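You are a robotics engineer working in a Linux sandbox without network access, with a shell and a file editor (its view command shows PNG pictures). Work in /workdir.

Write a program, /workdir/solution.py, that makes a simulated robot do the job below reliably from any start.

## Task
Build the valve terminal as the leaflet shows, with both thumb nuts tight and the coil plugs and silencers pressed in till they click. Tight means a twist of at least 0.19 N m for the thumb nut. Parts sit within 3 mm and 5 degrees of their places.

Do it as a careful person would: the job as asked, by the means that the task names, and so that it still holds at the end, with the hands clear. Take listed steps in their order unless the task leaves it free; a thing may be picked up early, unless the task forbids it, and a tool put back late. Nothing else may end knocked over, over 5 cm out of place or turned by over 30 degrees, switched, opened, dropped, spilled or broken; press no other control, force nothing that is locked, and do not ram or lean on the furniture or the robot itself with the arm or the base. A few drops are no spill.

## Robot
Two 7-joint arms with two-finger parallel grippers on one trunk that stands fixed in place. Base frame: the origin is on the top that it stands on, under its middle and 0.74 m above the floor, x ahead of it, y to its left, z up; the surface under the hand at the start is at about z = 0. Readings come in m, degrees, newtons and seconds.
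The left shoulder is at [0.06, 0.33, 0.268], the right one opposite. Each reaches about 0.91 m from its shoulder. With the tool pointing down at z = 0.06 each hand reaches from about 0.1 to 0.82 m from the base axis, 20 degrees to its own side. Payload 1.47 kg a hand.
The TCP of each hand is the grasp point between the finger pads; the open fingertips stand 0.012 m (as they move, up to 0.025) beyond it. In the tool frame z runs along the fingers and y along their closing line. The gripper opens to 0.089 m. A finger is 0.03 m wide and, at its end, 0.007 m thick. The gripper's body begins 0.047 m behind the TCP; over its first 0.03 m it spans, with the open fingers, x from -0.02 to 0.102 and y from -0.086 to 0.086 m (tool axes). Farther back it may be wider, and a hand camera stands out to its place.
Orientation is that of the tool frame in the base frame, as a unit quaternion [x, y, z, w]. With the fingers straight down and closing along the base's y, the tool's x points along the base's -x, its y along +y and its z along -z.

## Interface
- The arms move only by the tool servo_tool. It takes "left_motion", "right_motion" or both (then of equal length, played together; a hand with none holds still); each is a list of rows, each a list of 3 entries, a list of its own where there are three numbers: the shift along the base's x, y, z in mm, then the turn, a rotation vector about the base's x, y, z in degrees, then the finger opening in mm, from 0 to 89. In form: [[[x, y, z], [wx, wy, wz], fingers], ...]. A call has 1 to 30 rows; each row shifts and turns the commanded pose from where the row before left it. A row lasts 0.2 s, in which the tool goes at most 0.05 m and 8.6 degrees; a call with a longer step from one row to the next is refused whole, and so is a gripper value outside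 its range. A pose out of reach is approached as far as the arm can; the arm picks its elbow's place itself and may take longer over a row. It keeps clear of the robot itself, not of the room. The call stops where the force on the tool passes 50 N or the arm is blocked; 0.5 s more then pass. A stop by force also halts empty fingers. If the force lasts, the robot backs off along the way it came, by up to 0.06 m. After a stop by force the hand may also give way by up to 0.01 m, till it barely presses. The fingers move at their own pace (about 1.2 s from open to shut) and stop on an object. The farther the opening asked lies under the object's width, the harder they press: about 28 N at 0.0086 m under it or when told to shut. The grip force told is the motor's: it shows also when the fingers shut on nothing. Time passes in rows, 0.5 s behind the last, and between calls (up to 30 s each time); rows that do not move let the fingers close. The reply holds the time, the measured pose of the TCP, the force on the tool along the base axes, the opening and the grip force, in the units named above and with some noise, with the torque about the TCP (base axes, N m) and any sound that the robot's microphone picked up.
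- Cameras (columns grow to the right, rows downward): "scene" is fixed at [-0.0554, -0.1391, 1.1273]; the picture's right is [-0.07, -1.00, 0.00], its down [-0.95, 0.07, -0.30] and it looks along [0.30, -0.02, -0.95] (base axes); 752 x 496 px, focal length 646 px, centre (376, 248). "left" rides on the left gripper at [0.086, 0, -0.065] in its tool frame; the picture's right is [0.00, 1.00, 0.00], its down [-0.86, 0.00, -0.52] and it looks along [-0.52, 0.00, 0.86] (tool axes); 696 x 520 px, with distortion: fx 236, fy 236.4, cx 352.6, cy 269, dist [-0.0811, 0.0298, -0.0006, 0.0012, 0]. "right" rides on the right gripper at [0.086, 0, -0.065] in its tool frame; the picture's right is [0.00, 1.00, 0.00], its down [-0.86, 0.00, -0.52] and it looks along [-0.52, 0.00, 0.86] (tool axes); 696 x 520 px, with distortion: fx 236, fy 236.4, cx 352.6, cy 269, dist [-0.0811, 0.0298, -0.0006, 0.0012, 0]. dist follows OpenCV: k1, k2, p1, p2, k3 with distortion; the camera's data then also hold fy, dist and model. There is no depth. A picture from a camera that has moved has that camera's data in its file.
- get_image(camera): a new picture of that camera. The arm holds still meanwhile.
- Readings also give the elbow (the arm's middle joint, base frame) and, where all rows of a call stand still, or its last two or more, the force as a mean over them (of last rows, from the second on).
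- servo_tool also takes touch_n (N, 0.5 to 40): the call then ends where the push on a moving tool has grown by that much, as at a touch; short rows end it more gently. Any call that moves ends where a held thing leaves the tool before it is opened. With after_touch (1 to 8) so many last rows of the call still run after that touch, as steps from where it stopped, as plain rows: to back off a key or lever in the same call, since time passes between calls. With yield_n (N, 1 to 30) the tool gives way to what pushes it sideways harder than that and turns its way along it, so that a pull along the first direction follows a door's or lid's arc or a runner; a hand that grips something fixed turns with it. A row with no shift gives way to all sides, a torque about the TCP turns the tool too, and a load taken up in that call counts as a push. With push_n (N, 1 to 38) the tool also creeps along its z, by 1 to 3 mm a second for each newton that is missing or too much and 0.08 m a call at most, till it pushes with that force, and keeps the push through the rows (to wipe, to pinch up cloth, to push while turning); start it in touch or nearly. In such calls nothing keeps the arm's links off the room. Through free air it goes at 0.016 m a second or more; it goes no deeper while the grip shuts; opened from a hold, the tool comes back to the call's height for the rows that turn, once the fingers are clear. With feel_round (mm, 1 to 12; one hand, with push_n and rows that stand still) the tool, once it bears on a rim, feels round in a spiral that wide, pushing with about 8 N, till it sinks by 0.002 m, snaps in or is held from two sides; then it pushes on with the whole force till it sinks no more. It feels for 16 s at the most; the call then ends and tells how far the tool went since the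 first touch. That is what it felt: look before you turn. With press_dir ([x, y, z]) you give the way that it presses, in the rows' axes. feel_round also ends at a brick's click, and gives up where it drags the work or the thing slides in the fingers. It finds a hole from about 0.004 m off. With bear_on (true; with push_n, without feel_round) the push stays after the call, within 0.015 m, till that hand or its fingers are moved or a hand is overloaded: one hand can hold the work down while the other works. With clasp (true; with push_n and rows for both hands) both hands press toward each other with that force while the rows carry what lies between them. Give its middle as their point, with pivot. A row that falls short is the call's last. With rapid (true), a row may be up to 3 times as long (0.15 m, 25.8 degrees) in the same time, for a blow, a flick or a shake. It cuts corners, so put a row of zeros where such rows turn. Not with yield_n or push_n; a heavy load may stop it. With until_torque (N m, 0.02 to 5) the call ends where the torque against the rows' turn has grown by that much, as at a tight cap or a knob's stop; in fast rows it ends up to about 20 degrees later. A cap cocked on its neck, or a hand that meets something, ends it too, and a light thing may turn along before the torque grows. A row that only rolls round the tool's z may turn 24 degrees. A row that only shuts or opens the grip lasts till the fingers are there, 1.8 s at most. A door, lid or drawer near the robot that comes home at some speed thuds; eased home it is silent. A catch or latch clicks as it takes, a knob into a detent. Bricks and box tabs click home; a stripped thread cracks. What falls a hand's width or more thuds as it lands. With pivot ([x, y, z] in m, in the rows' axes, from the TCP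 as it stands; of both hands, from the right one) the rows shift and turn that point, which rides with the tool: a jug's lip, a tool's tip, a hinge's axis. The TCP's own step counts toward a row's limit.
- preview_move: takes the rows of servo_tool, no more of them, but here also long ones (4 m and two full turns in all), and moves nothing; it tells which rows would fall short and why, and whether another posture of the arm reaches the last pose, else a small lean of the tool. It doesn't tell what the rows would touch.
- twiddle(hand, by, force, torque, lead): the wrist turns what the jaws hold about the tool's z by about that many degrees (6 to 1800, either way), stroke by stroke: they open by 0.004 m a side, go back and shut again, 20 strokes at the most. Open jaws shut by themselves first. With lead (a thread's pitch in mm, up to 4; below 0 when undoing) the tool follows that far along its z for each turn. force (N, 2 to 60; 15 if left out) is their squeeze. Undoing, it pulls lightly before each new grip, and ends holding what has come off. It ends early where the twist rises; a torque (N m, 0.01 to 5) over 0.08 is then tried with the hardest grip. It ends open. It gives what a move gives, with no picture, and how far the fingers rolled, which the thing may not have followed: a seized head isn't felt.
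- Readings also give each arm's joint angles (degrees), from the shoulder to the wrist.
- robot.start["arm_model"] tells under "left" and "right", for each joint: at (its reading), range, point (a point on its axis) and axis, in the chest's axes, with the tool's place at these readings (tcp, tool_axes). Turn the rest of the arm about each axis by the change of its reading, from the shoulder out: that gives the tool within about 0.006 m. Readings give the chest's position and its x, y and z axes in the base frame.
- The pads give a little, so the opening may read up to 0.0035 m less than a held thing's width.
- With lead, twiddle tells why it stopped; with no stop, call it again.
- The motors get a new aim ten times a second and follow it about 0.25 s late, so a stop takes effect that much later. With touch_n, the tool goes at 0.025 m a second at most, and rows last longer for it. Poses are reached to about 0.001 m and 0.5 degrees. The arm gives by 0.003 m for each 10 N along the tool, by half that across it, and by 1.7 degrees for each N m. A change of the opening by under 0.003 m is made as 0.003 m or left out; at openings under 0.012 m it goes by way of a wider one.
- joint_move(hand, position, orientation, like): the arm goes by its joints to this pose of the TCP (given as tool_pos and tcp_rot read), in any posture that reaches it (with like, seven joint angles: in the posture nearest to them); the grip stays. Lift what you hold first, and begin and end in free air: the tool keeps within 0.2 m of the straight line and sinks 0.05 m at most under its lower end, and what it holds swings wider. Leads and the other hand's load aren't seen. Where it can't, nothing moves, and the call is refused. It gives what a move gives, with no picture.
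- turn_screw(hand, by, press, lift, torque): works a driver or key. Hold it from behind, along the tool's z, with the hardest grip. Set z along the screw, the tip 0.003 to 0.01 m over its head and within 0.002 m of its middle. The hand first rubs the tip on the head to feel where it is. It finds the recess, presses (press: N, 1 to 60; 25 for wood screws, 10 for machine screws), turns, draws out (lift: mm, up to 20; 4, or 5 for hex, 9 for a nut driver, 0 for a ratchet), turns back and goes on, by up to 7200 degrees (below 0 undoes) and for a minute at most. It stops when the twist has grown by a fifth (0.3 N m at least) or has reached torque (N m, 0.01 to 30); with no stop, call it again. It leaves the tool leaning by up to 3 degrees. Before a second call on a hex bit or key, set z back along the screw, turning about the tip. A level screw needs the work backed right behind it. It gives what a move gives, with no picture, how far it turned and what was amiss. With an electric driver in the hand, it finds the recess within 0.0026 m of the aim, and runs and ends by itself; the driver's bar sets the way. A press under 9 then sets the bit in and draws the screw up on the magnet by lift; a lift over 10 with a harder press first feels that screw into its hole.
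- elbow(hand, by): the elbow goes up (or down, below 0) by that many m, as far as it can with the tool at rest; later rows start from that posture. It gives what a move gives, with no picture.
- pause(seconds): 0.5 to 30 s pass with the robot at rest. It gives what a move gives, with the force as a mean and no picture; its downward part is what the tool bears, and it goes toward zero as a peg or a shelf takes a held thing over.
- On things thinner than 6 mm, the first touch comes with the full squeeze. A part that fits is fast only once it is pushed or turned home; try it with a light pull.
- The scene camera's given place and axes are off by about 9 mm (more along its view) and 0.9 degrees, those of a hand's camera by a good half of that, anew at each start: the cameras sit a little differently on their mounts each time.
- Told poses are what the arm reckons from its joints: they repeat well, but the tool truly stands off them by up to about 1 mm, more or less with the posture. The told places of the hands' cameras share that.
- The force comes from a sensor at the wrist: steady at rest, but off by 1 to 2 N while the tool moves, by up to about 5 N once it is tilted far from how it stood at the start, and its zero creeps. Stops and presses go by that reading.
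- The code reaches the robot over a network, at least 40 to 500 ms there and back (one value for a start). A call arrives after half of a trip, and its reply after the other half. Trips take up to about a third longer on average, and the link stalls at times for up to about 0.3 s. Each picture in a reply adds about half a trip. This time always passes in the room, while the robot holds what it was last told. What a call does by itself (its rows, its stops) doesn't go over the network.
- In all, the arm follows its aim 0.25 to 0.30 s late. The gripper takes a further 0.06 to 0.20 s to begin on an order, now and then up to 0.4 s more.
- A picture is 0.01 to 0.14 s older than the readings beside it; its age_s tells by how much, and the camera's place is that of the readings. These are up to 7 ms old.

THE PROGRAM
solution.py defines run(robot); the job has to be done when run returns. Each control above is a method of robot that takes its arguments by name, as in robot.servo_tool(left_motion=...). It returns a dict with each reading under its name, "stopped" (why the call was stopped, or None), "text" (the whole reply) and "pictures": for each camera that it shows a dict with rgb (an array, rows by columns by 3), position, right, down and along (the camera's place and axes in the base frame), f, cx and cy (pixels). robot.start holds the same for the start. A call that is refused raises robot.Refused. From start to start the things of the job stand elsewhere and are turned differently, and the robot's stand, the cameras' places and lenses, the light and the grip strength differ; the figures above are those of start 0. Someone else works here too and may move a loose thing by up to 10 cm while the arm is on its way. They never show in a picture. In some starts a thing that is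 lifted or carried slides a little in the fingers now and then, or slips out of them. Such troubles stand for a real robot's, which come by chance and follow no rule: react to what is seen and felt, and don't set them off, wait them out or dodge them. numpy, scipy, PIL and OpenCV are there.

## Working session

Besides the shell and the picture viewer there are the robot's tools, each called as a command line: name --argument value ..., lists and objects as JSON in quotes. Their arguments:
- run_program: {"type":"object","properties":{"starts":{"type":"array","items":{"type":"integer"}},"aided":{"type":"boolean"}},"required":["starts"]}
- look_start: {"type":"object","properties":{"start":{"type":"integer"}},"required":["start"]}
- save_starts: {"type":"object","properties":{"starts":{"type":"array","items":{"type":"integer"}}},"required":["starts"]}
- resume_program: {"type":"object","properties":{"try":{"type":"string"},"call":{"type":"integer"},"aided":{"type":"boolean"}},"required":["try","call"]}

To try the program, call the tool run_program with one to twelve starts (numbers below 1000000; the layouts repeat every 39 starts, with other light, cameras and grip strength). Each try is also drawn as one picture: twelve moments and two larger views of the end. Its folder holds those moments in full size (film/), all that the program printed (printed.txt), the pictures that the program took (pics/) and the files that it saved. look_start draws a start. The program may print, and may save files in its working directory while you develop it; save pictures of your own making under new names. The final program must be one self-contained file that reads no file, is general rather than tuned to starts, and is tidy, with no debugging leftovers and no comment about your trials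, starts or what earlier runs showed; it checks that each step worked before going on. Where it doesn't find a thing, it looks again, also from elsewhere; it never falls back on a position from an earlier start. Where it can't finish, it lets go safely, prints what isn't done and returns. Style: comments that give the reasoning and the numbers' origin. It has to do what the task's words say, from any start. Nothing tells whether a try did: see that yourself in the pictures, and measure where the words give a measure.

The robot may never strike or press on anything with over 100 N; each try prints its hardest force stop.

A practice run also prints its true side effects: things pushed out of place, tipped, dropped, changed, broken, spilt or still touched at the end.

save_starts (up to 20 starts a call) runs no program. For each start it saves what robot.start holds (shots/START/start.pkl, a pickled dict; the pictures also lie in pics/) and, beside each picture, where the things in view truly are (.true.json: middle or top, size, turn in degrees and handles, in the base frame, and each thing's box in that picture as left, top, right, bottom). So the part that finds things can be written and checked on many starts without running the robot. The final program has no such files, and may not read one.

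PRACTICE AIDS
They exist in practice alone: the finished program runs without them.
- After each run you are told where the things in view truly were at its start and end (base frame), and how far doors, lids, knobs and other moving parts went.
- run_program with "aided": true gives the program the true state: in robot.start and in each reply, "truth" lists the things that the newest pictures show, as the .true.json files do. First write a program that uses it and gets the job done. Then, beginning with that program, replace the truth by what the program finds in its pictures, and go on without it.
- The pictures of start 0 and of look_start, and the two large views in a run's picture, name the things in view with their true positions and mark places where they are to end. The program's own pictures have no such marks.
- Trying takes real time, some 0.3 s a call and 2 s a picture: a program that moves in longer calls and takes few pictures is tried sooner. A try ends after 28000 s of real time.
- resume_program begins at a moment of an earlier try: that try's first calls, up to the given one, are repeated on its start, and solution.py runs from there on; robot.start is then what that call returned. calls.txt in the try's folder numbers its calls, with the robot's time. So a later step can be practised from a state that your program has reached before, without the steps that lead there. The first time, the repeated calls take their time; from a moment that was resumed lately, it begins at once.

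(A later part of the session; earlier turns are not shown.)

run_program --starts '[466,436,437,438,439,440,441,442,443,444]'

```text
start 466: the program ran to its end; ended at 1919 s after 797 calls; force stops 0; side effects: none; picture: runs/044_start466/film.png
truly, at the start (base frame, m): solenoid valve middle [0.379, 0.061, 0.03], turned -179.0 degrees; solenoid valve middle [0.195, 0.376, 0.03], turned 67.0 degrees; solenoid valve middle [0.166, 0.446, 0.03], turned 169.0 degrees; solenoid valve middle [0.349, 0.523, 0.03], turned 135.0 degrees; blanking block middle [0.423, 0.475, 0.015], turned -20.0 degrees; clamp bar middle [0.234, 0.162, 0.005], turned 85.0 degrees; thumb nut middle [0.472, -0.2, 0.009], turned -31.0 degrees; thumb nut middle [0.28, -0.255, 0.009], turned -88.0 degrees; silencer middle [0.539, -0.111, 0.008], turned -43.0 degrees; silencer middle [0.411, -0.026, 0.008], turned 81.0 degrees; coil plug middle [0.263, -0.195, 0.009], turned 52.0 degrees; coil plug middle [0.171, -0.008, 0.009], turned -22.0 degrees; coil plug middle [0.131, -0.147, 0.009], turned 87.0 degrees; coil plug middle [0.305, -0.096, 0.009], turned -113.0 degrees; leaflet middle [0.558, 0.155, 0.133], turned -89.0 degrees; silencer holder middle [0.395, -0.12, 0.009], turned -90.0 degrees
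truly, at the end (base frame, m): solenoid valve middle [0.3, 0.242, 0.06], turned -90.0 degrees; solenoid valve middle [0.3, 0.098, 0.059], turned -90.0 degrees; solenoid valve middle [0.3, 0.17, 0.06], turned -90.0 degrees; solenoid valve middle [0.3, 0.206, 0.06], turned -90.0 degrees; blanking block middle [0.3, 0.134, 0.045], turned -90.0 degrees; clamp bar middle [0.288, 0.171, 0.065], turned 90.0 degrees; thumb nut middle [0.288, 0.292, 0.078], turned -13.0 degrees; thumb nut middle [0.288, 0.048, 0.078], turned -159.0 degrees; silencer middle [0.318, 0.015, 0.057], turned -139.0 degrees; silencer middle [0.318, 0.325, 0.057], turned 107.0 degrees; coil plug middle [0.316, 0.242, 0.096], turned 0.0 degrees; coil plug middle [0.316, 0.206, 0.096], turned -89.0 degrees; coil plug middle [0.316, 0.17, 0.095], turned -2.0 degrees; coil plug middle [0.316, 0.098, 0.095], turned -92.0 degrees; sensor carton middle [0.245, -0.8, 0.009], turned -6.0 degrees
fitting the clamp bar: the clamp bar is not between the fingers
fitting the coil plug in station 2: the arm was stopped on its way

start 436: the program ran to its end; ended at 1749 s after 819 calls; force stops 0; side effects: none; picture: runs/044_start436/film.png
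truly, at the start (base frame, m): solenoid valve middle [0.312, 0.357, 0.03], turned -15.0 degrees; solenoid valve middle [0.282, 0.568, 0.03], turned 60.0 degrees; solenoid valve middle [0.229, 0.295, 0.03], turned -38.0 degrees; blanking block middle [0.458, 0.552, 0.015], turned -172.0 degrees; clamp bar middle [0.154, 0.192, 0.005], turned 94.0 degrees; thumb nut middle [0.376, 0.011, 0.009], turned 155.0 degrees; thumb nut middle [0.208, -0.083, 0.009], turned -10.0 degrees; silencer middle [0.212, -0.164, 0.008], turned -69.0 degrees; silencer middle [0.497, -0.356, 0.008], turned -95.0 degrees; coil plug middle [0.154, -0.221, 0.009], turned 88.0 degrees; coil plug middle [0.082, 0.101, 0.009], turned 87.0 degrees; coil plug middle [0.208, 0.048, 0.009], turned -171.0 degrees; coil plug middle [0.225, -0.035, 0.009], turned 140.0 degrees; leaflet middle [0.572, 0.081, 0.133], turned -90.0 degrees; silencer holder middle [0.395, -0.17, 0.009], turned -90.0 degrees
truly, at the end (base frame, m): solenoid valve middle [0.3, 0.12, 0.06], turned -90.0 degrees; solenoid valve middle [0.3, 0.048, 0.06], turned -90.0 degrees; solenoid valve middle [0.3, 0.192, 0.06], turned -90.0 degrees; solenoid valve middle [0.3, 0.156, 0.06], turned -90.0 degrees; blanking block middle [0.3, 0.084, 0.045], turned 91.0 degrees; clamp bar middle [0.289, 0.121, 0.065], turned 90.0 degrees; thumb nut middle [0.288, 0.242, 0.078], turned -138.0 degrees; thumb nut middle [0.288, -0.002, 0.078], turned -141.0 degrees; silencer middle [0.318, 0.275, 0.057], turned -4.0 degrees; silencer middle [0.318, -0.035, 0.057], turned 27.0 degrees; coil plug middle [0.316, 0.192, 0.096], turned 1.0 degrees; coil plug middle [0.316, 0.048, 0.095], turned -178.0 degrees; coil plug middle [0.316, 0.12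, 0.095], turned 0.0 degrees; coil plug middle [0.316, 0.156, 0.096], turned 0.0 degrees
fitting the clamp bar: the clamp bar is not seen on its place
fitting the clamp bar: the hand did not get through (stopped in row 6 (right hand): the force on the tool changed by as much as was asked)
fitting the right thumb nut: the thumb nut is not between the fingers

start 437: the program ran to its end; ended at 2010 s after 887 calls; force stops 0; side effects: none; picture: runs/044_start437/film.png
truly, at the start (base frame, m): solenoid valve middle [0.382, 0.032, 0.03], turned -117.0 degrees; solenoid valve middle [0.123, -0.025, 0.03], turned 8.0 degrees; solenoid valve middle [0.2, 0.173, 0.03], turned 128.0 degrees; solenoid valve middle [0.404, 0.146, 0.03], turned -102.0 degrees; blanking block middle [0.298, 0.312, 0.015], turned 126.0 degrees; clamp bar middle [0.105, -0.18, 0.005], turned -152.0 degrees; thumb nut middle [0.202, -0.373, 0.009], turned 110.0 degrees; thumb nut middle [0.258, -0.378, 0.009], turned 33.0 degrees; silencer middle [0.396, -0.082, 0.008], turned 26.0 degrees; silencer middle [0.405, -0.25, 0.008], turned 114.0 degrees; coil plug middle [0.489, -0.467, 0.009], turned -168.0 degrees; coil plug middle [0.428, -0.553, 0.009], turned 86.0 degrees; coil plug middle [0.395, -0.155, 0.009], turned -89.0 degrees; coil plug middle [0.351, -0.577, 0.009], turned -94.0 degrees; leaflet middle [0.552, -0.137, 0.133], turned -87.0 degrees; silencer holder middle [0.395, -0.42, 0.009], turned -90.0 degrees
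truly, at the end (base frame, m): solenoid valve middle [0.3, -0.13, 0.06], turned -90.0 degrees; solenoid valve middle [0.3, -0.202, 0.059], turned -90.0 degrees; solenoid valve middle [0.3, -0.058, 0.06], turned -90.0 degrees; solenoid valve middle [0.3, -0.094, 0.06], turned -90.0 degrees; blanking block middle [0.3, -0.166, 0.045], turned -90.0 degrees; clamp bar middle [0.289, -0.13, 0.065], turned 90.0 degrees; thumb nut middle [0.288, -0.252, 0.078], turned 27.0 degrees; thumb nut middle [0.288, -0.008, 0.078], turned 98.0 degrees; silencer middle [0.318, 0.025, 0.057], turned 160.0 degrees; silencer middle [0.318, -0.285, 0.057], turned -71.0 degrees; coil plug middle [0.316, -0.094, 0.096], turned -1.0 degrees; coil plug middle [0.316, -0.058, 0.096], turned -1.0 degrees; coil plug middle [0.316, -0.13, 0.095], turned -2.0 degrees; coil plug middle [0.316, -0.202, 0.095], turned -89.0 degrees
fitting the white valve in station 1: the arm was stopped on its way
fitting the right silencer: the hand did not get through (stopped in row 4 (right hand): the held thing left the tool)

start 438: the program ran to its end; ended at 2129 s after 867 calls; force stops 0; side effects: none; picture: runs/044_start438/film.png
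truly, at the start (base frame, m): solenoid valve middle [0.417, 0.255, 0.03], turned 9.0 degrees; solenoid valve middle [0.438, 0.415, 0.03], turned 177.0 degrees; solenoid valve middle [0.341, 0.504, 0.03], turned 29.0 degrees; solenoid valve middle [0.259, 0.336, 0.03], turned 140.0 degrees; blanking block middle [0.334, 0.315, 0.015], turned 101.0 degrees; clamp bar middle [0.216, 0.133, 0.005], turned -103.0 degrees; thumb nut middle [0.391, 0.042, 0.009], turned 81.0 degrees; thumb nut middle [0.46, -0.227, 0.009], turned 115.0 degrees; silencer middle [0.215, -0.145, 0.008], turned -26.0 degrees; silencer middle [0.271, -0.413, 0.008], turned -111.0 degrees; coil plug middle [0.334, -0.16, 0.009], turned -77.0 degrees; coil plug middle [0.308, -0.214, 0.009], turned -17.0 degrees; coil plug middle [0.455, -0.32, 0.009], turned 164.0 degrees; coil plug middle [0.056, -0.165, 0.009], turned -161.0 degrees; leaflet middle [0.566, 0.098, 0.133], turned -93.0 degrees; silencer holder middle [0.395, -0.22, 0.009], turned -90.0 degrees
truly, at the end (base frame, m): solenoid valve middle [0.3, 0.142, 0.06], turned -90.0 degrees; solenoid valve middle [0.3, 0.106, 0.06], turned -90.0 degrees; solenoid valve middle [0.3, 0.07, 0.06], turned -90.0 degrees; solenoid valve middle [0.3, -0.002, 0.06], turned -90.0 degrees; blanking block middle [0.3, 0.034, 0.045], turned 90.0 degrees; clamp bar middle [0.289, 0.069, 0.065], turned -90.0 degrees; thumb nut middle [0.288, 0.192, 0.078], turned -118.0 degrees; thumb nut middle [0.288, -0.052, 0.078], turned 9.0 degrees; silencer middle [0.318, 0.225, 0.057], turned -23.0 degrees; silencer middle [0.318, -0.085, 0.057], turned 4.0 degrees; coil plug middle [0.316, 0.07, 0.095], turned -1.0 degrees; coil plug middle [0.316,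 0.142, 0.096], turned 180.0 degrees; coil plug middle [0.316, 0.106, 0.096], turned -90.0 degrees; coil plug middle [0.316, -0.002, 0.095], turned -180.0 degrees
fitting the left thumb nut: the hand did not get through (stopped in row 3 (right hand): the held thing left the tool)
pressing in the coil plug in station 3: the coil plug is not seen on its place

start 439: the program ran to its end; ended at 1878 s after 728 calls; force stops 0; side effects: none; picture: runs/044_start439/film.png
truly, at the start (base frame, m): solenoid valve middle [0.391, 0.22, 0.03], turned 163.0 degrees; solenoid valve middle [0.191, 0.373, 0.03], turned -93.0 degrees; solenoid valve middle [0.407, 0.417, 0.03], turned 43.0 degrees; solenoid valve middle [0.202, 0.434, 0.03], turned 31.0 degrees; blanking block middle [0.261, 0.495, 0.015], turned -103.0 degrees; clamp bar middle [0.156, 0.153, 0.005], turned 87.0 degrees; thumb nut middle [0.345, -0.087, 0.009], turned -30.0 degrees; thumb nut middle [0.25, -0.242, 0.009], turned 102.0 degrees; silencer middle [0.093, -0.14, 0.008], turned -155.0 degrees; silencer middle [0.415, 0.112, 0.008], turned 62.0 degrees; coil plug middle [0.174, -0.091, 0.009], turned -49.0 degrees; coil plug middle [0.297, -0.113, 0.009], turned 76.0 degrees; coil plug middle [0.325, -0.177, 0.009], turned -67.0 degrees; coil plug middle [0.081, -0.073, 0.009], turned -87.0 degrees; silencer holder middle [0.395, -0.17, 0.009], turned -90.0 degrees; leaflet middle [0.578, 0.097, 0.133], turned -92.0 degrees
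truly, at the end (base frame, m): solenoid valve middle [0.3, 0.192, 0.06], turned -90.0 degrees; solenoid valve middle [0.3, 0.156, 0.06], turned -90.0 degrees; solenoid valve middle [0.3, 0.12, 0.06], turned -90.0 degrees; solenoid valve middle [0.3, 0.048, 0.059], turned -90.0 degrees; blanking block middle [0.3, 0.084, 0.045], turned 90.0 degrees; clamp bar middle [0.288, 0.121, 0.065], turned 90.0 degrees; thumb nut middle [0.288, 0.242, 0.078], turned -57.0 degrees; thumb nut middle [0.288, -0.002, 0.078], turned 49.0 degrees; silencer middle [0.318, -0.035, 0.057], turned 2.0 degrees; silencer middle [0.318, 0.275, 0.057], turned 105.0 degrees; coil plug middle [0.316, 0.156, 0.095], turned -92.0 degrees; coil plug middle [0.316, 0.12, 0.095], turned 1.0 degrees; coil plug middle [0.316, 0.192, 0.096], turned -2.0 degrees; coil plug middle [0.316, 0.048, 0.095], turned 180.0 degrees

start 440: the program ran to its end; ended at 1508 s after 638 calls; force stops 0; side effects: none; picture: runs/044_start440/film.png
truly, at the start (base frame, m): solenoid valve middle [0.206, -0.021, 0.03], turned 11.0 degrees; solenoid valve middle [0.089, 0.094, 0.03], turned 97.0 degrees; solenoid valve middle [0.286, 0.41, 0.03], turned 138.0 degrees; solenoid valve middle [0.379, 0.401, 0.03], turned 123.0 degrees; blanking block middle [0.453, 0.406, 0.015], turned 157.0 degrees; clamp bar middle [0.277, 0.271, 0.005], turned -179.0 degrees; thumb nut middle [0.229, -0.093, 0.009], turned 149.0 degrees; thumb nut middle [0.091, -0.019, 0.009], turned 154.0 degrees; silencer middle [0.099, -0.241, 0.008], turned 152.0 degrees; silencer middle [0.396, -0.113, 0.008], turned -95.0 degrees; coil plug middle [0.332, -0.161, 0.009], turned 3.0 degrees; coil plug middle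 [0.317, -0.312, 0.009], turned 166.0 degrees; coil plug middle [0.392, 0.016, 0.009], turned -66.0 degrees; coil plug middle [0.342, -0.25, 0.009], turned 20.0 degrees; silencer holder middle [0.395, -0.22, 0.009], turned -90.0 degrees; leaflet middle [0.56, 0.101, 0.133], turned -93.0 degrees
truly, at the end (base frame, m): solenoid valve middle [0.3, 0.142, 0.06], turned -90.0 degrees; solenoid valve middle [0.3, 0.106, 0.06], turned -90.0 degrees; solenoid valve middle [0.3, 0.07, 0.06], turned -90.0 degrees; solenoid valve middle [0.3, -0.002, 0.059], turned -90.0 degrees; blanking block middle [0.3, 0.034, 0.045], turned 90.0 degrees; clamp bar middle [0.289, 0.069, 0.065], turned 90.0 degrees; thumb nut middle [0.288, -0.052, 0.078], turned 33.0 degrees; silencer middle [0.318, -0.085, 0.057], turned 3.0 degrees; silencer middle [0.318, 0.225, 0.057], turned -15.0 degrees; coil plug middle [0.316, 0.106, 0.096], turned 0.0 degrees; coil plug middle [0.316, -0.002, 0.095], turned 1.0 degrees; coil plug middle [0.316, 0.142, 0.096], turned 0.0 degrees; coil plug middle [0.316, 0.07, 0.095], turned 0.0 degrees

start 441: the program ran to its end; ended at 1947 s after 773 calls; force stops 0; side effects: none; picture: runs/044_start441/film.png
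truly, at the start (base frame, m): solenoid valve middle [0.229, 0.498, 0.03], turned 63.0 degrees; solenoid valve middle [0.219, 0.611, 0.03], turned 131.0 degrees; solenoid valve middle [0.438, 0.609, 0.03], turned 159.0 degrees; solenoid valve middle [0.34, 0.438, 0.03], turned 71.0 degrees; blanking block middle [0.465, 0.465, 0.015], turned 75.0 degrees; clamp bar middle [0.092, 0.14, 0.005], turned -153.0 degrees; thumb nut middle [0.321, -0.137, 0.009], turned 175.0 degrees; thumb nut middle [0.197, 0.029, 0.009], turned 157.0 degrees; silencer middle [0.124, -0.064, 0.008], turned -51.0 degrees; silencer middle [0.244, 0.138, 0.008], turned -91.0 degrees; coil plug middle [0.252, -0.084, 0.009], turned 106.0 degrees; coil plug middle [0.407, 0.113, 0.009], turned 159.0 degrees; coil plug middle [0.229, -0.206, 0.009], turned -107.0 degrees; coil plug middle [0.389, -0.036, 0.009], turned 165.0 degrees; leaflet middle [0.557, 0.189, 0.133], turned -90.0 degrees; silencer holder middle [0.395, -0.12, 0.009], turned -90.0 degrees
truly, at the end (base frame, m): solenoid valve middle [0.3, 0.17, 0.06], turned -90.0 degrees; solenoid valve middle [0.3, 0.206, 0.06], turned -90.0 degrees; solenoid valve middle [0.3, 0.242, 0.06], turned -90.0 degrees; solenoid valve middle [0.3, 0.098, 0.06], turned -90.0 degrees; blanking block middle [0.3, 0.134, 0.045], turned -90.0 degrees; clamp bar middle [0.289, 0.17, 0.065], turned -90.0 degrees; thumb nut middle [0.288, 0.048, 0.078], turned 135.0 degrees; thumb nut middle [0.288, 0.292, 0.078], turned 169.0 degrees; silencer middle [0.318, 0.015, 0.057], turned -160.0 degrees; silencer middle [0.318, 0.325, 0.057], turned 3.0 degrees; coil plug middle [0.316, 0.242, 0.096], turned 1.0 degrees; coil plug middle [0.316, 0.17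, 0.095], turned 0.0 degrees; coil plug middle [0.316, 0.098, 0.095], turned -90.0 degrees; coil plug middle [0.316, 0.206, 0.095], turned 1.0 degrees; sensor carton middle [0.245, -0.8, 0.009], turned -6.0 degrees
fitting the right thumb nut: the thumb nut is not between the fingers

start 442: the program ran to its end; ended at 3265 s after 1945 calls; force stops 0; side effects: none; picture: runs/044_start442/film.png
truly, at the start (base frame, m): solenoid valve middle [0.488, 0.408, 0.03], turned -138.0 degrees; solenoid valve middle [0.091, 0.036, 0.03], turned -103.0 degrees; solenoid valve middle [0.416, 0.149, 0.03], turned -155.0 degrees; solenoid valve middle [0.18, 0.322, 0.03], turned 8.0 degrees; blanking block middle [0.247, 0.302, 0.015], turned 145.0 degrees; clamp bar middle [0.217, 0.087, 0.005], turned -99.0 degrees; thumb nut middle [0.381, -0.351, 0.009], turned 12.0 degrees; thumb nut middle [0.489, -0.217, 0.009], turned -62.0 degrees; silencer middle [0.257, -0.342, 0.008], turned -8.0 degrees; silencer middle [0.395, 0.001, 0.008], turned -16.0 degrees; coil plug middle [0.214, -0.26, 0.009], turned 107.0 degrees; coil plug middle [0.395, -0.088, 0.009], turned 83.0 degrees; coil plug middle [0.124, -0.023, 0.009], turned -75.0 degrees; coil plug middle [0.158, -0.281, 0.009], turned 53.0 degrees; leaflet middle [0.566, 0.041, 0.133], turned -86.0 degrees; silencer holder middle [0.395, -0.22, 0.009], turned -90.0 degrees
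truly, at the end (base frame, m): solenoid valve middle [0.538, 0.226, 0.019], turned 176.0 degrees; solenoid valve middle [0.3, 0.106, 0.06], turned -90.0 degrees; solenoid valve middle [0.3, 0.142, 0.06], turned -90.0 degrees; solenoid valve middle [0.18, 0.322, 0.03], turned 8.0 degrees; blanking block middle [0.247, 0.302, 0.015], turned 145.0 degrees; clamp bar middle [0.217, 0.087, 0.005], turned -99.0 degrees; thumb nut middle [0.381, -0.351, 0.009], turned 12.0 degrees; thumb nut middle [0.489, -0.217, 0.009], turned -62.0 degrees; silencer middle [0.257, -0.342, 0.008], turned -8.0 degrees; silencer middle [0.412, 0.012, 0.008], turned 68.0 degrees; coil plug middle [0.214, -0.26, 0.009], turned 107.0 degrees; coil plug middle [0.124, -0.023, 0.009], turned -75.0 degrees; coil plug middle [0.158, -0.281, 0.009], turned 53.0 degrees
making room: the arm was stopped on its way
fitting the blue valve in station 2: the hand did not get through (stopped in row 3 (right hand): the held thing left the tool)
fitting the white valve in station 3: the arm was stopped on its way
fitting the white valve in station 3: no white valve is to be found
fitting the white valve in station 3: no white valve is to be found
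fitting the white valve in station 3: no white valve is to be found
fitting the white valve in station 3: no white valve is to be found
fitting the white valve in station 3: no white valve is to be found
fitting the white valve in station 3: no white valve is to be found
fitting the white valve in station 3: no white valve is to be found
Stopped: fitting the white valve in station 3 does not succeed. Not done: fitting the white valve in station 3, fitting the blue valve in station 5, fitting the blanking block in station 4, fitting the clamp bar, fitting the left thumb nut, running down the left thumb nut, fitting the right thumb nut, running down the right thumb nut, tightening the right thumb nut, tightening the left thumb nut, retightening the right thumb nut, fitting the coil plug in station 1, pressing in the coil plug in station 1, fitting the coil plug in station 2, pressing in the coil plug in station 2, fitting the coil plug in station 3, pressing in the coil plug in station 3, fitting the coil plug in station 5, pressing in the coil plug in station 5, fitting the left silencer, pressing in the left silencer, fitting the right silencer, pressing in the right silencer.

start 443: the program ran to its end; ended at 1700 s after 777 calls; force stops 0; side effects: none; picture: runs/044_start443/film.png
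truly, at the start (base frame, m): solenoid valve middle [0.086, 0.149, 0.03], turned 85.0 degrees; solenoid valve middle [0.164, 0.132, 0.03], turned -22.0 degrees; solenoid valve middle [0.403, 0.429, 0.03], turned -22.0 degrees; solenoid valve middle [0.336, 0.305, 0.03], turned -124.0 degrees; blanking block middle [0.51, 0.393, 0.015], turned 7.0 degrees; clamp bar middle [0.233, 0.066, 0.005], turned -95.0 degrees; thumb nut middle [0.363, -0.034, 0.009], turned 52.0 degrees; thumb nut middle [0.159, 0.046, 0.009], turned 36.0 degrees; silencer middle [0.066, -0.206, 0.008], turned -108.0 degrees; silencer middle [0.207, -0.304, 0.008], turned -122.0 degrees; coil plug middle [0.165, -0.068, 0.009], turned 124.0 degrees; coil plug middle [0.277, -0.245, 0.009], turned -125.0 degrees; coil plug middle [0.198, -0.15, 0.009], turned -174.0 degrees; coil plug middle [0.245, -0.156, 0.009], turned 23.0 degrees; leaflet middle [0.563, 0.014, 0.133], turned -93.0 degrees; silencer holder middle [0.395, -0.22, 0.009], turned -90.0 degrees
truly, at the end (base frame, m): solenoid valve middle [0.3, 0.07, 0.06], turned -90.0 degrees; solenoid valve middle [0.3, -0.002, 0.059], turned -90.0 degrees; solenoid valve middle [0.3, 0.142, 0.06], turned -90.0 degrees; solenoid valve middle [0.3, 0.106, 0.06], turned -90.0 degrees; blanking block middle [0.3, 0.034, 0.045], turned -90.0 degrees; clamp bar middle [0.289, 0.07, 0.065], turned -90.0 degrees; thumb nut middle [0.288, -0.052, 0.078], turned 173.0 degrees; thumb nut middle [0.288, 0.192, 0.078], turned 147.0 degrees; silencer middle [0.318, 0.225, 0.057], turned -3.0 degrees; silencer middle [0.318, -0.085, 0.057], turned 4.0 degrees; coil plug middle [0.316, 0.106, 0.096], turned -180.0 degrees; coil plug middle [0.316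, -0.002, 0.095], turned 0.0 degrees; coil plug middle [0.316, 0.07, 0.095], turned 0.0 degrees; coil plug middle [0.316, 0.142, 0.096], turned 1.0 degrees

start 444: the program ran to its end; ended at 1839 s after 865 calls; force stops 0; side effects: none; picture: runs/044_start444/film.png
truly, at the start (base frame, m): solenoid valve middle [0.604, 0.446, 0.03], turned 90.0 degrees; solenoid valve middle [0.397, 0.514, 0.03], turned -130.0 degrees; solenoid valve middle [0.307, 0.389, 0.03], turned -102.0 degrees; solenoid valve middle [0.495, 0.363, 0.03], turned 13.0 degrees; blanking block middle [0.618, 0.352, 0.015], turned -168.0 degrees; clamp bar middle [0.304, 0.263, 0.005], turned -138.0 degrees; thumb nut middle [0.013, -0.218, 0.009], turned 68.0 degrees; thumb nut middle [0.085, 0.131, 0.009], turned 167.0 degrees; silencer middle [-0.029, 0.214, 0.008], turned 91.0 degrees; silencer middle [0.348, -0.171, 0.008], turned -55.0 degrees; coil plug middle [0.157, 0.064, 0.009], turned 136.0 degrees; coil plug middle [0.269, -0.142, 0.009], turned 179.0 degrees; coil plug middle [0.132, -0.021, 0.009], turned -125.0 degrees; coil plug middle [0.152, -0.159, 0.009], turned 2.0 degrees; leaflet middle [0.502, 0.035, 0.133], turned -135.0 degrees; silencer holder middle [0.194, -0.081, 0.009], turned -135.0 degrees
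truly, at the end (base frame, m): solenoid valve middle [0.383, 0.242, 0.06], turned -135.0 degrees; solenoid valve middle [0.358, 0.216, 0.06], turned -136.0 degrees; solenoid valve middle [0.332, 0.191, 0.06], turned -135.0 degrees; solenoid valve middle [0.282, 0.14, 0.059], turned -135.0 degrees; blanking block middle [0.307, 0.165, 0.045], turned -135.0 degrees; clamp bar middle [0.325, 0.199, 0.065], turned 45.0 degrees; thumb nut middle [0.238, 0.113, 0.078], turned -118.0 degrees; thumb nut middle [0.41, 0.286, 0.078], turned -110.0 degrees; silencer middle [0.455, 0.288, 0.057], turned 96.0 degrees; silencer middle [0.235, 0.069, 0.057], turned -146.0 degrees; coil plug middle [0.369, 0.205, 0.096], turned -47.0 degrees; coil plug middle [0.395, 0.231, 0.096], turned 46.0 degrees; coil plug middle [0.343, 0.179, 0.096], turned -45.0 degrees; coil plug middle [0.293, 0.128, 0.095], turned -47.0 degrees; leaflet middle [0.502, 0.035, 0.133], turned -135.0 degrees; silencer holder middle [0.194, -0.081, 0.009], turned -135.0 degrees
fitting the blanking block in station 4: the hand did not get through (stopped in row 3 (left hand): the held thing left the tool)
```

```bash
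cd /workdir; cmp solution.py runs/044_start444/solution.py && echo same; ls runs/044_start440/pics/*.png | tail -4
```

```text
same
runs/044_start440/pics/664_left.png
runs/044_start440/pics/667_left.png
runs/044_start440/pics/679_left.png
runs/044_start440/pics/687_left.png
```

View /workdir/runs/044_start440/film.png

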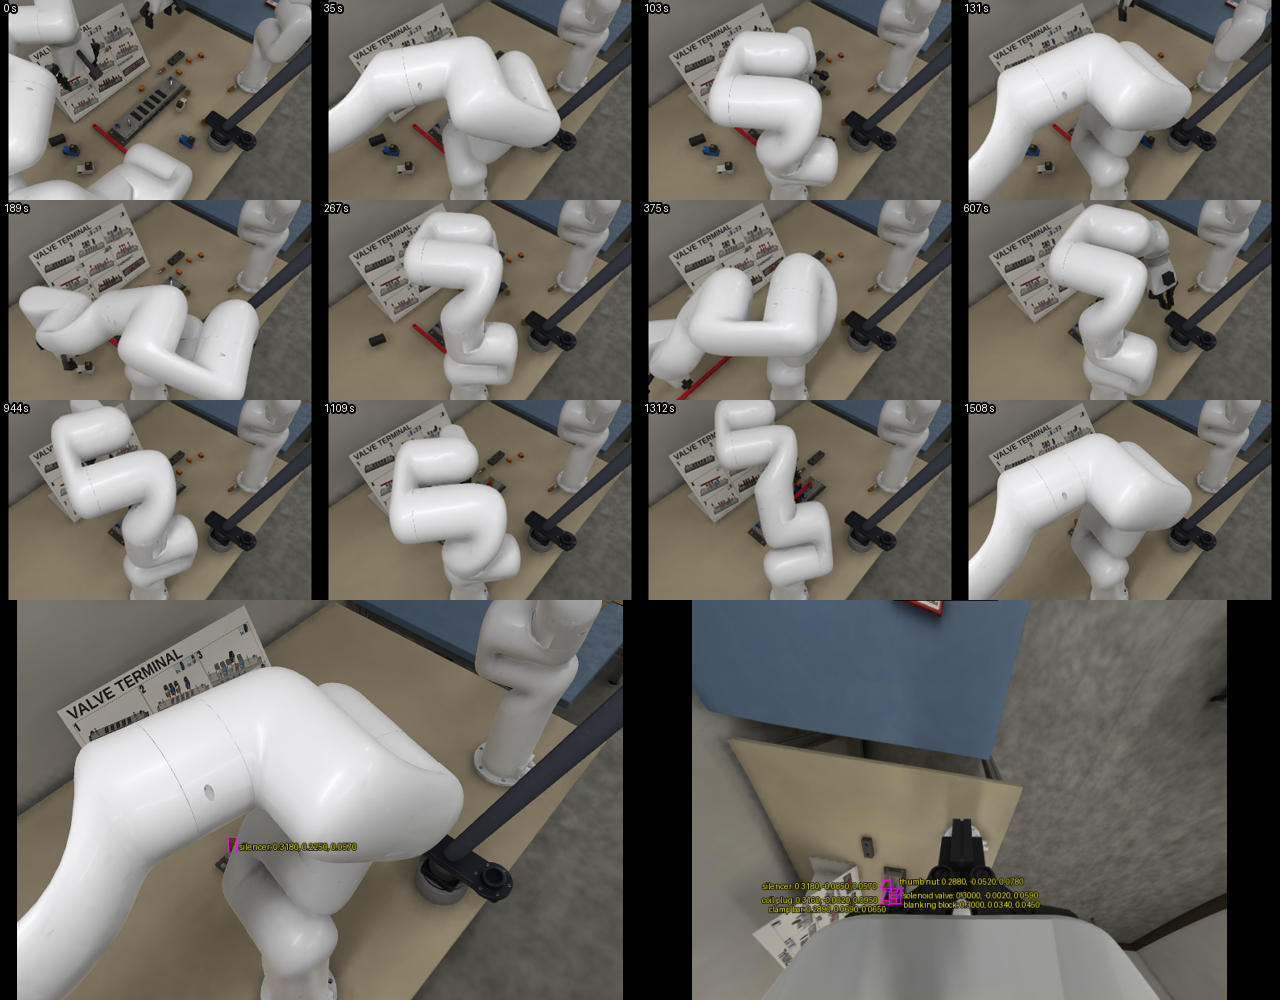

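View /workdir/runs/044_start442/film.png

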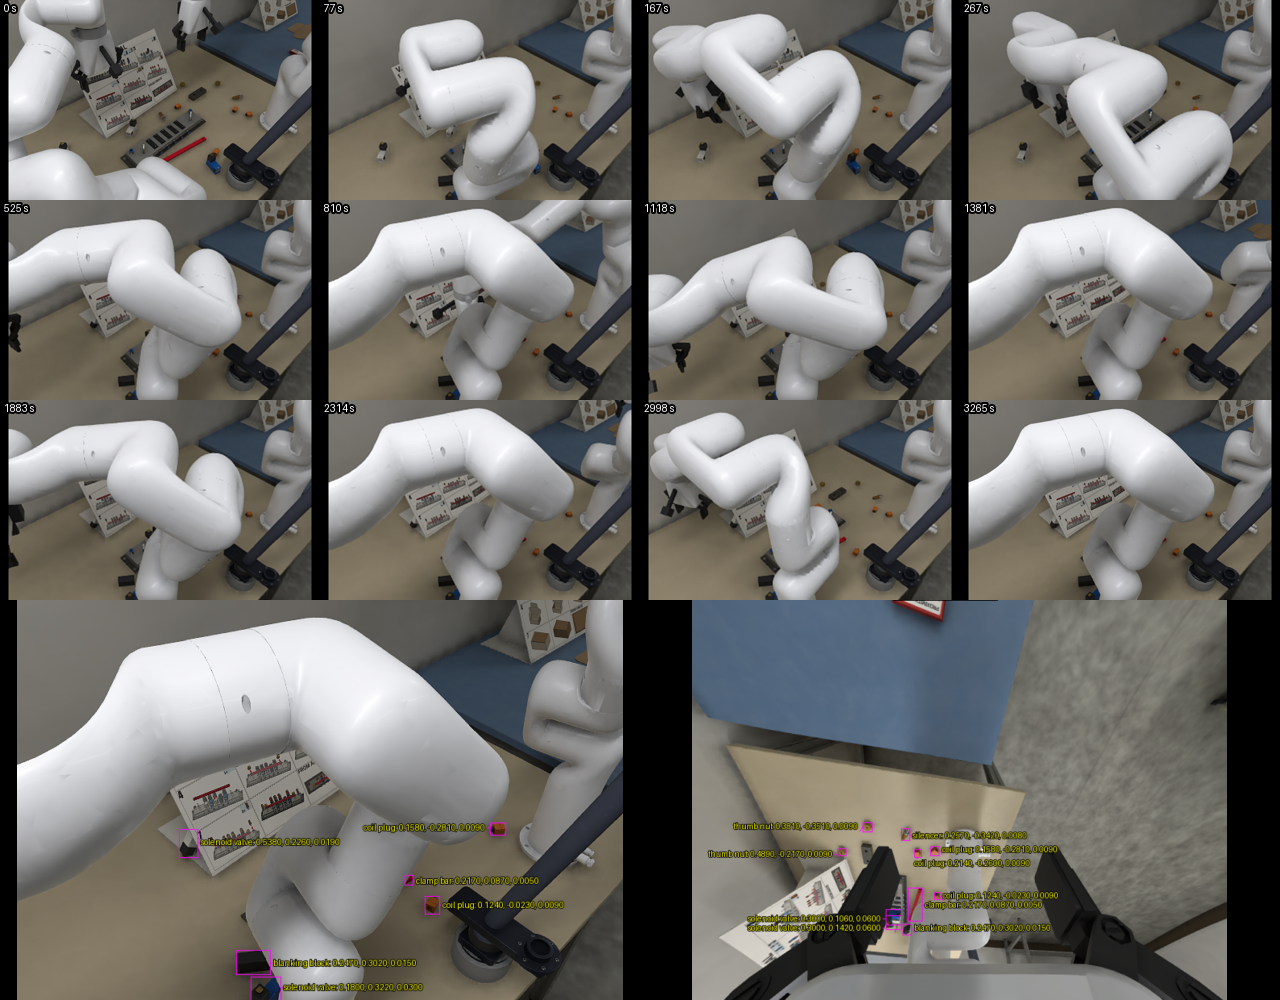

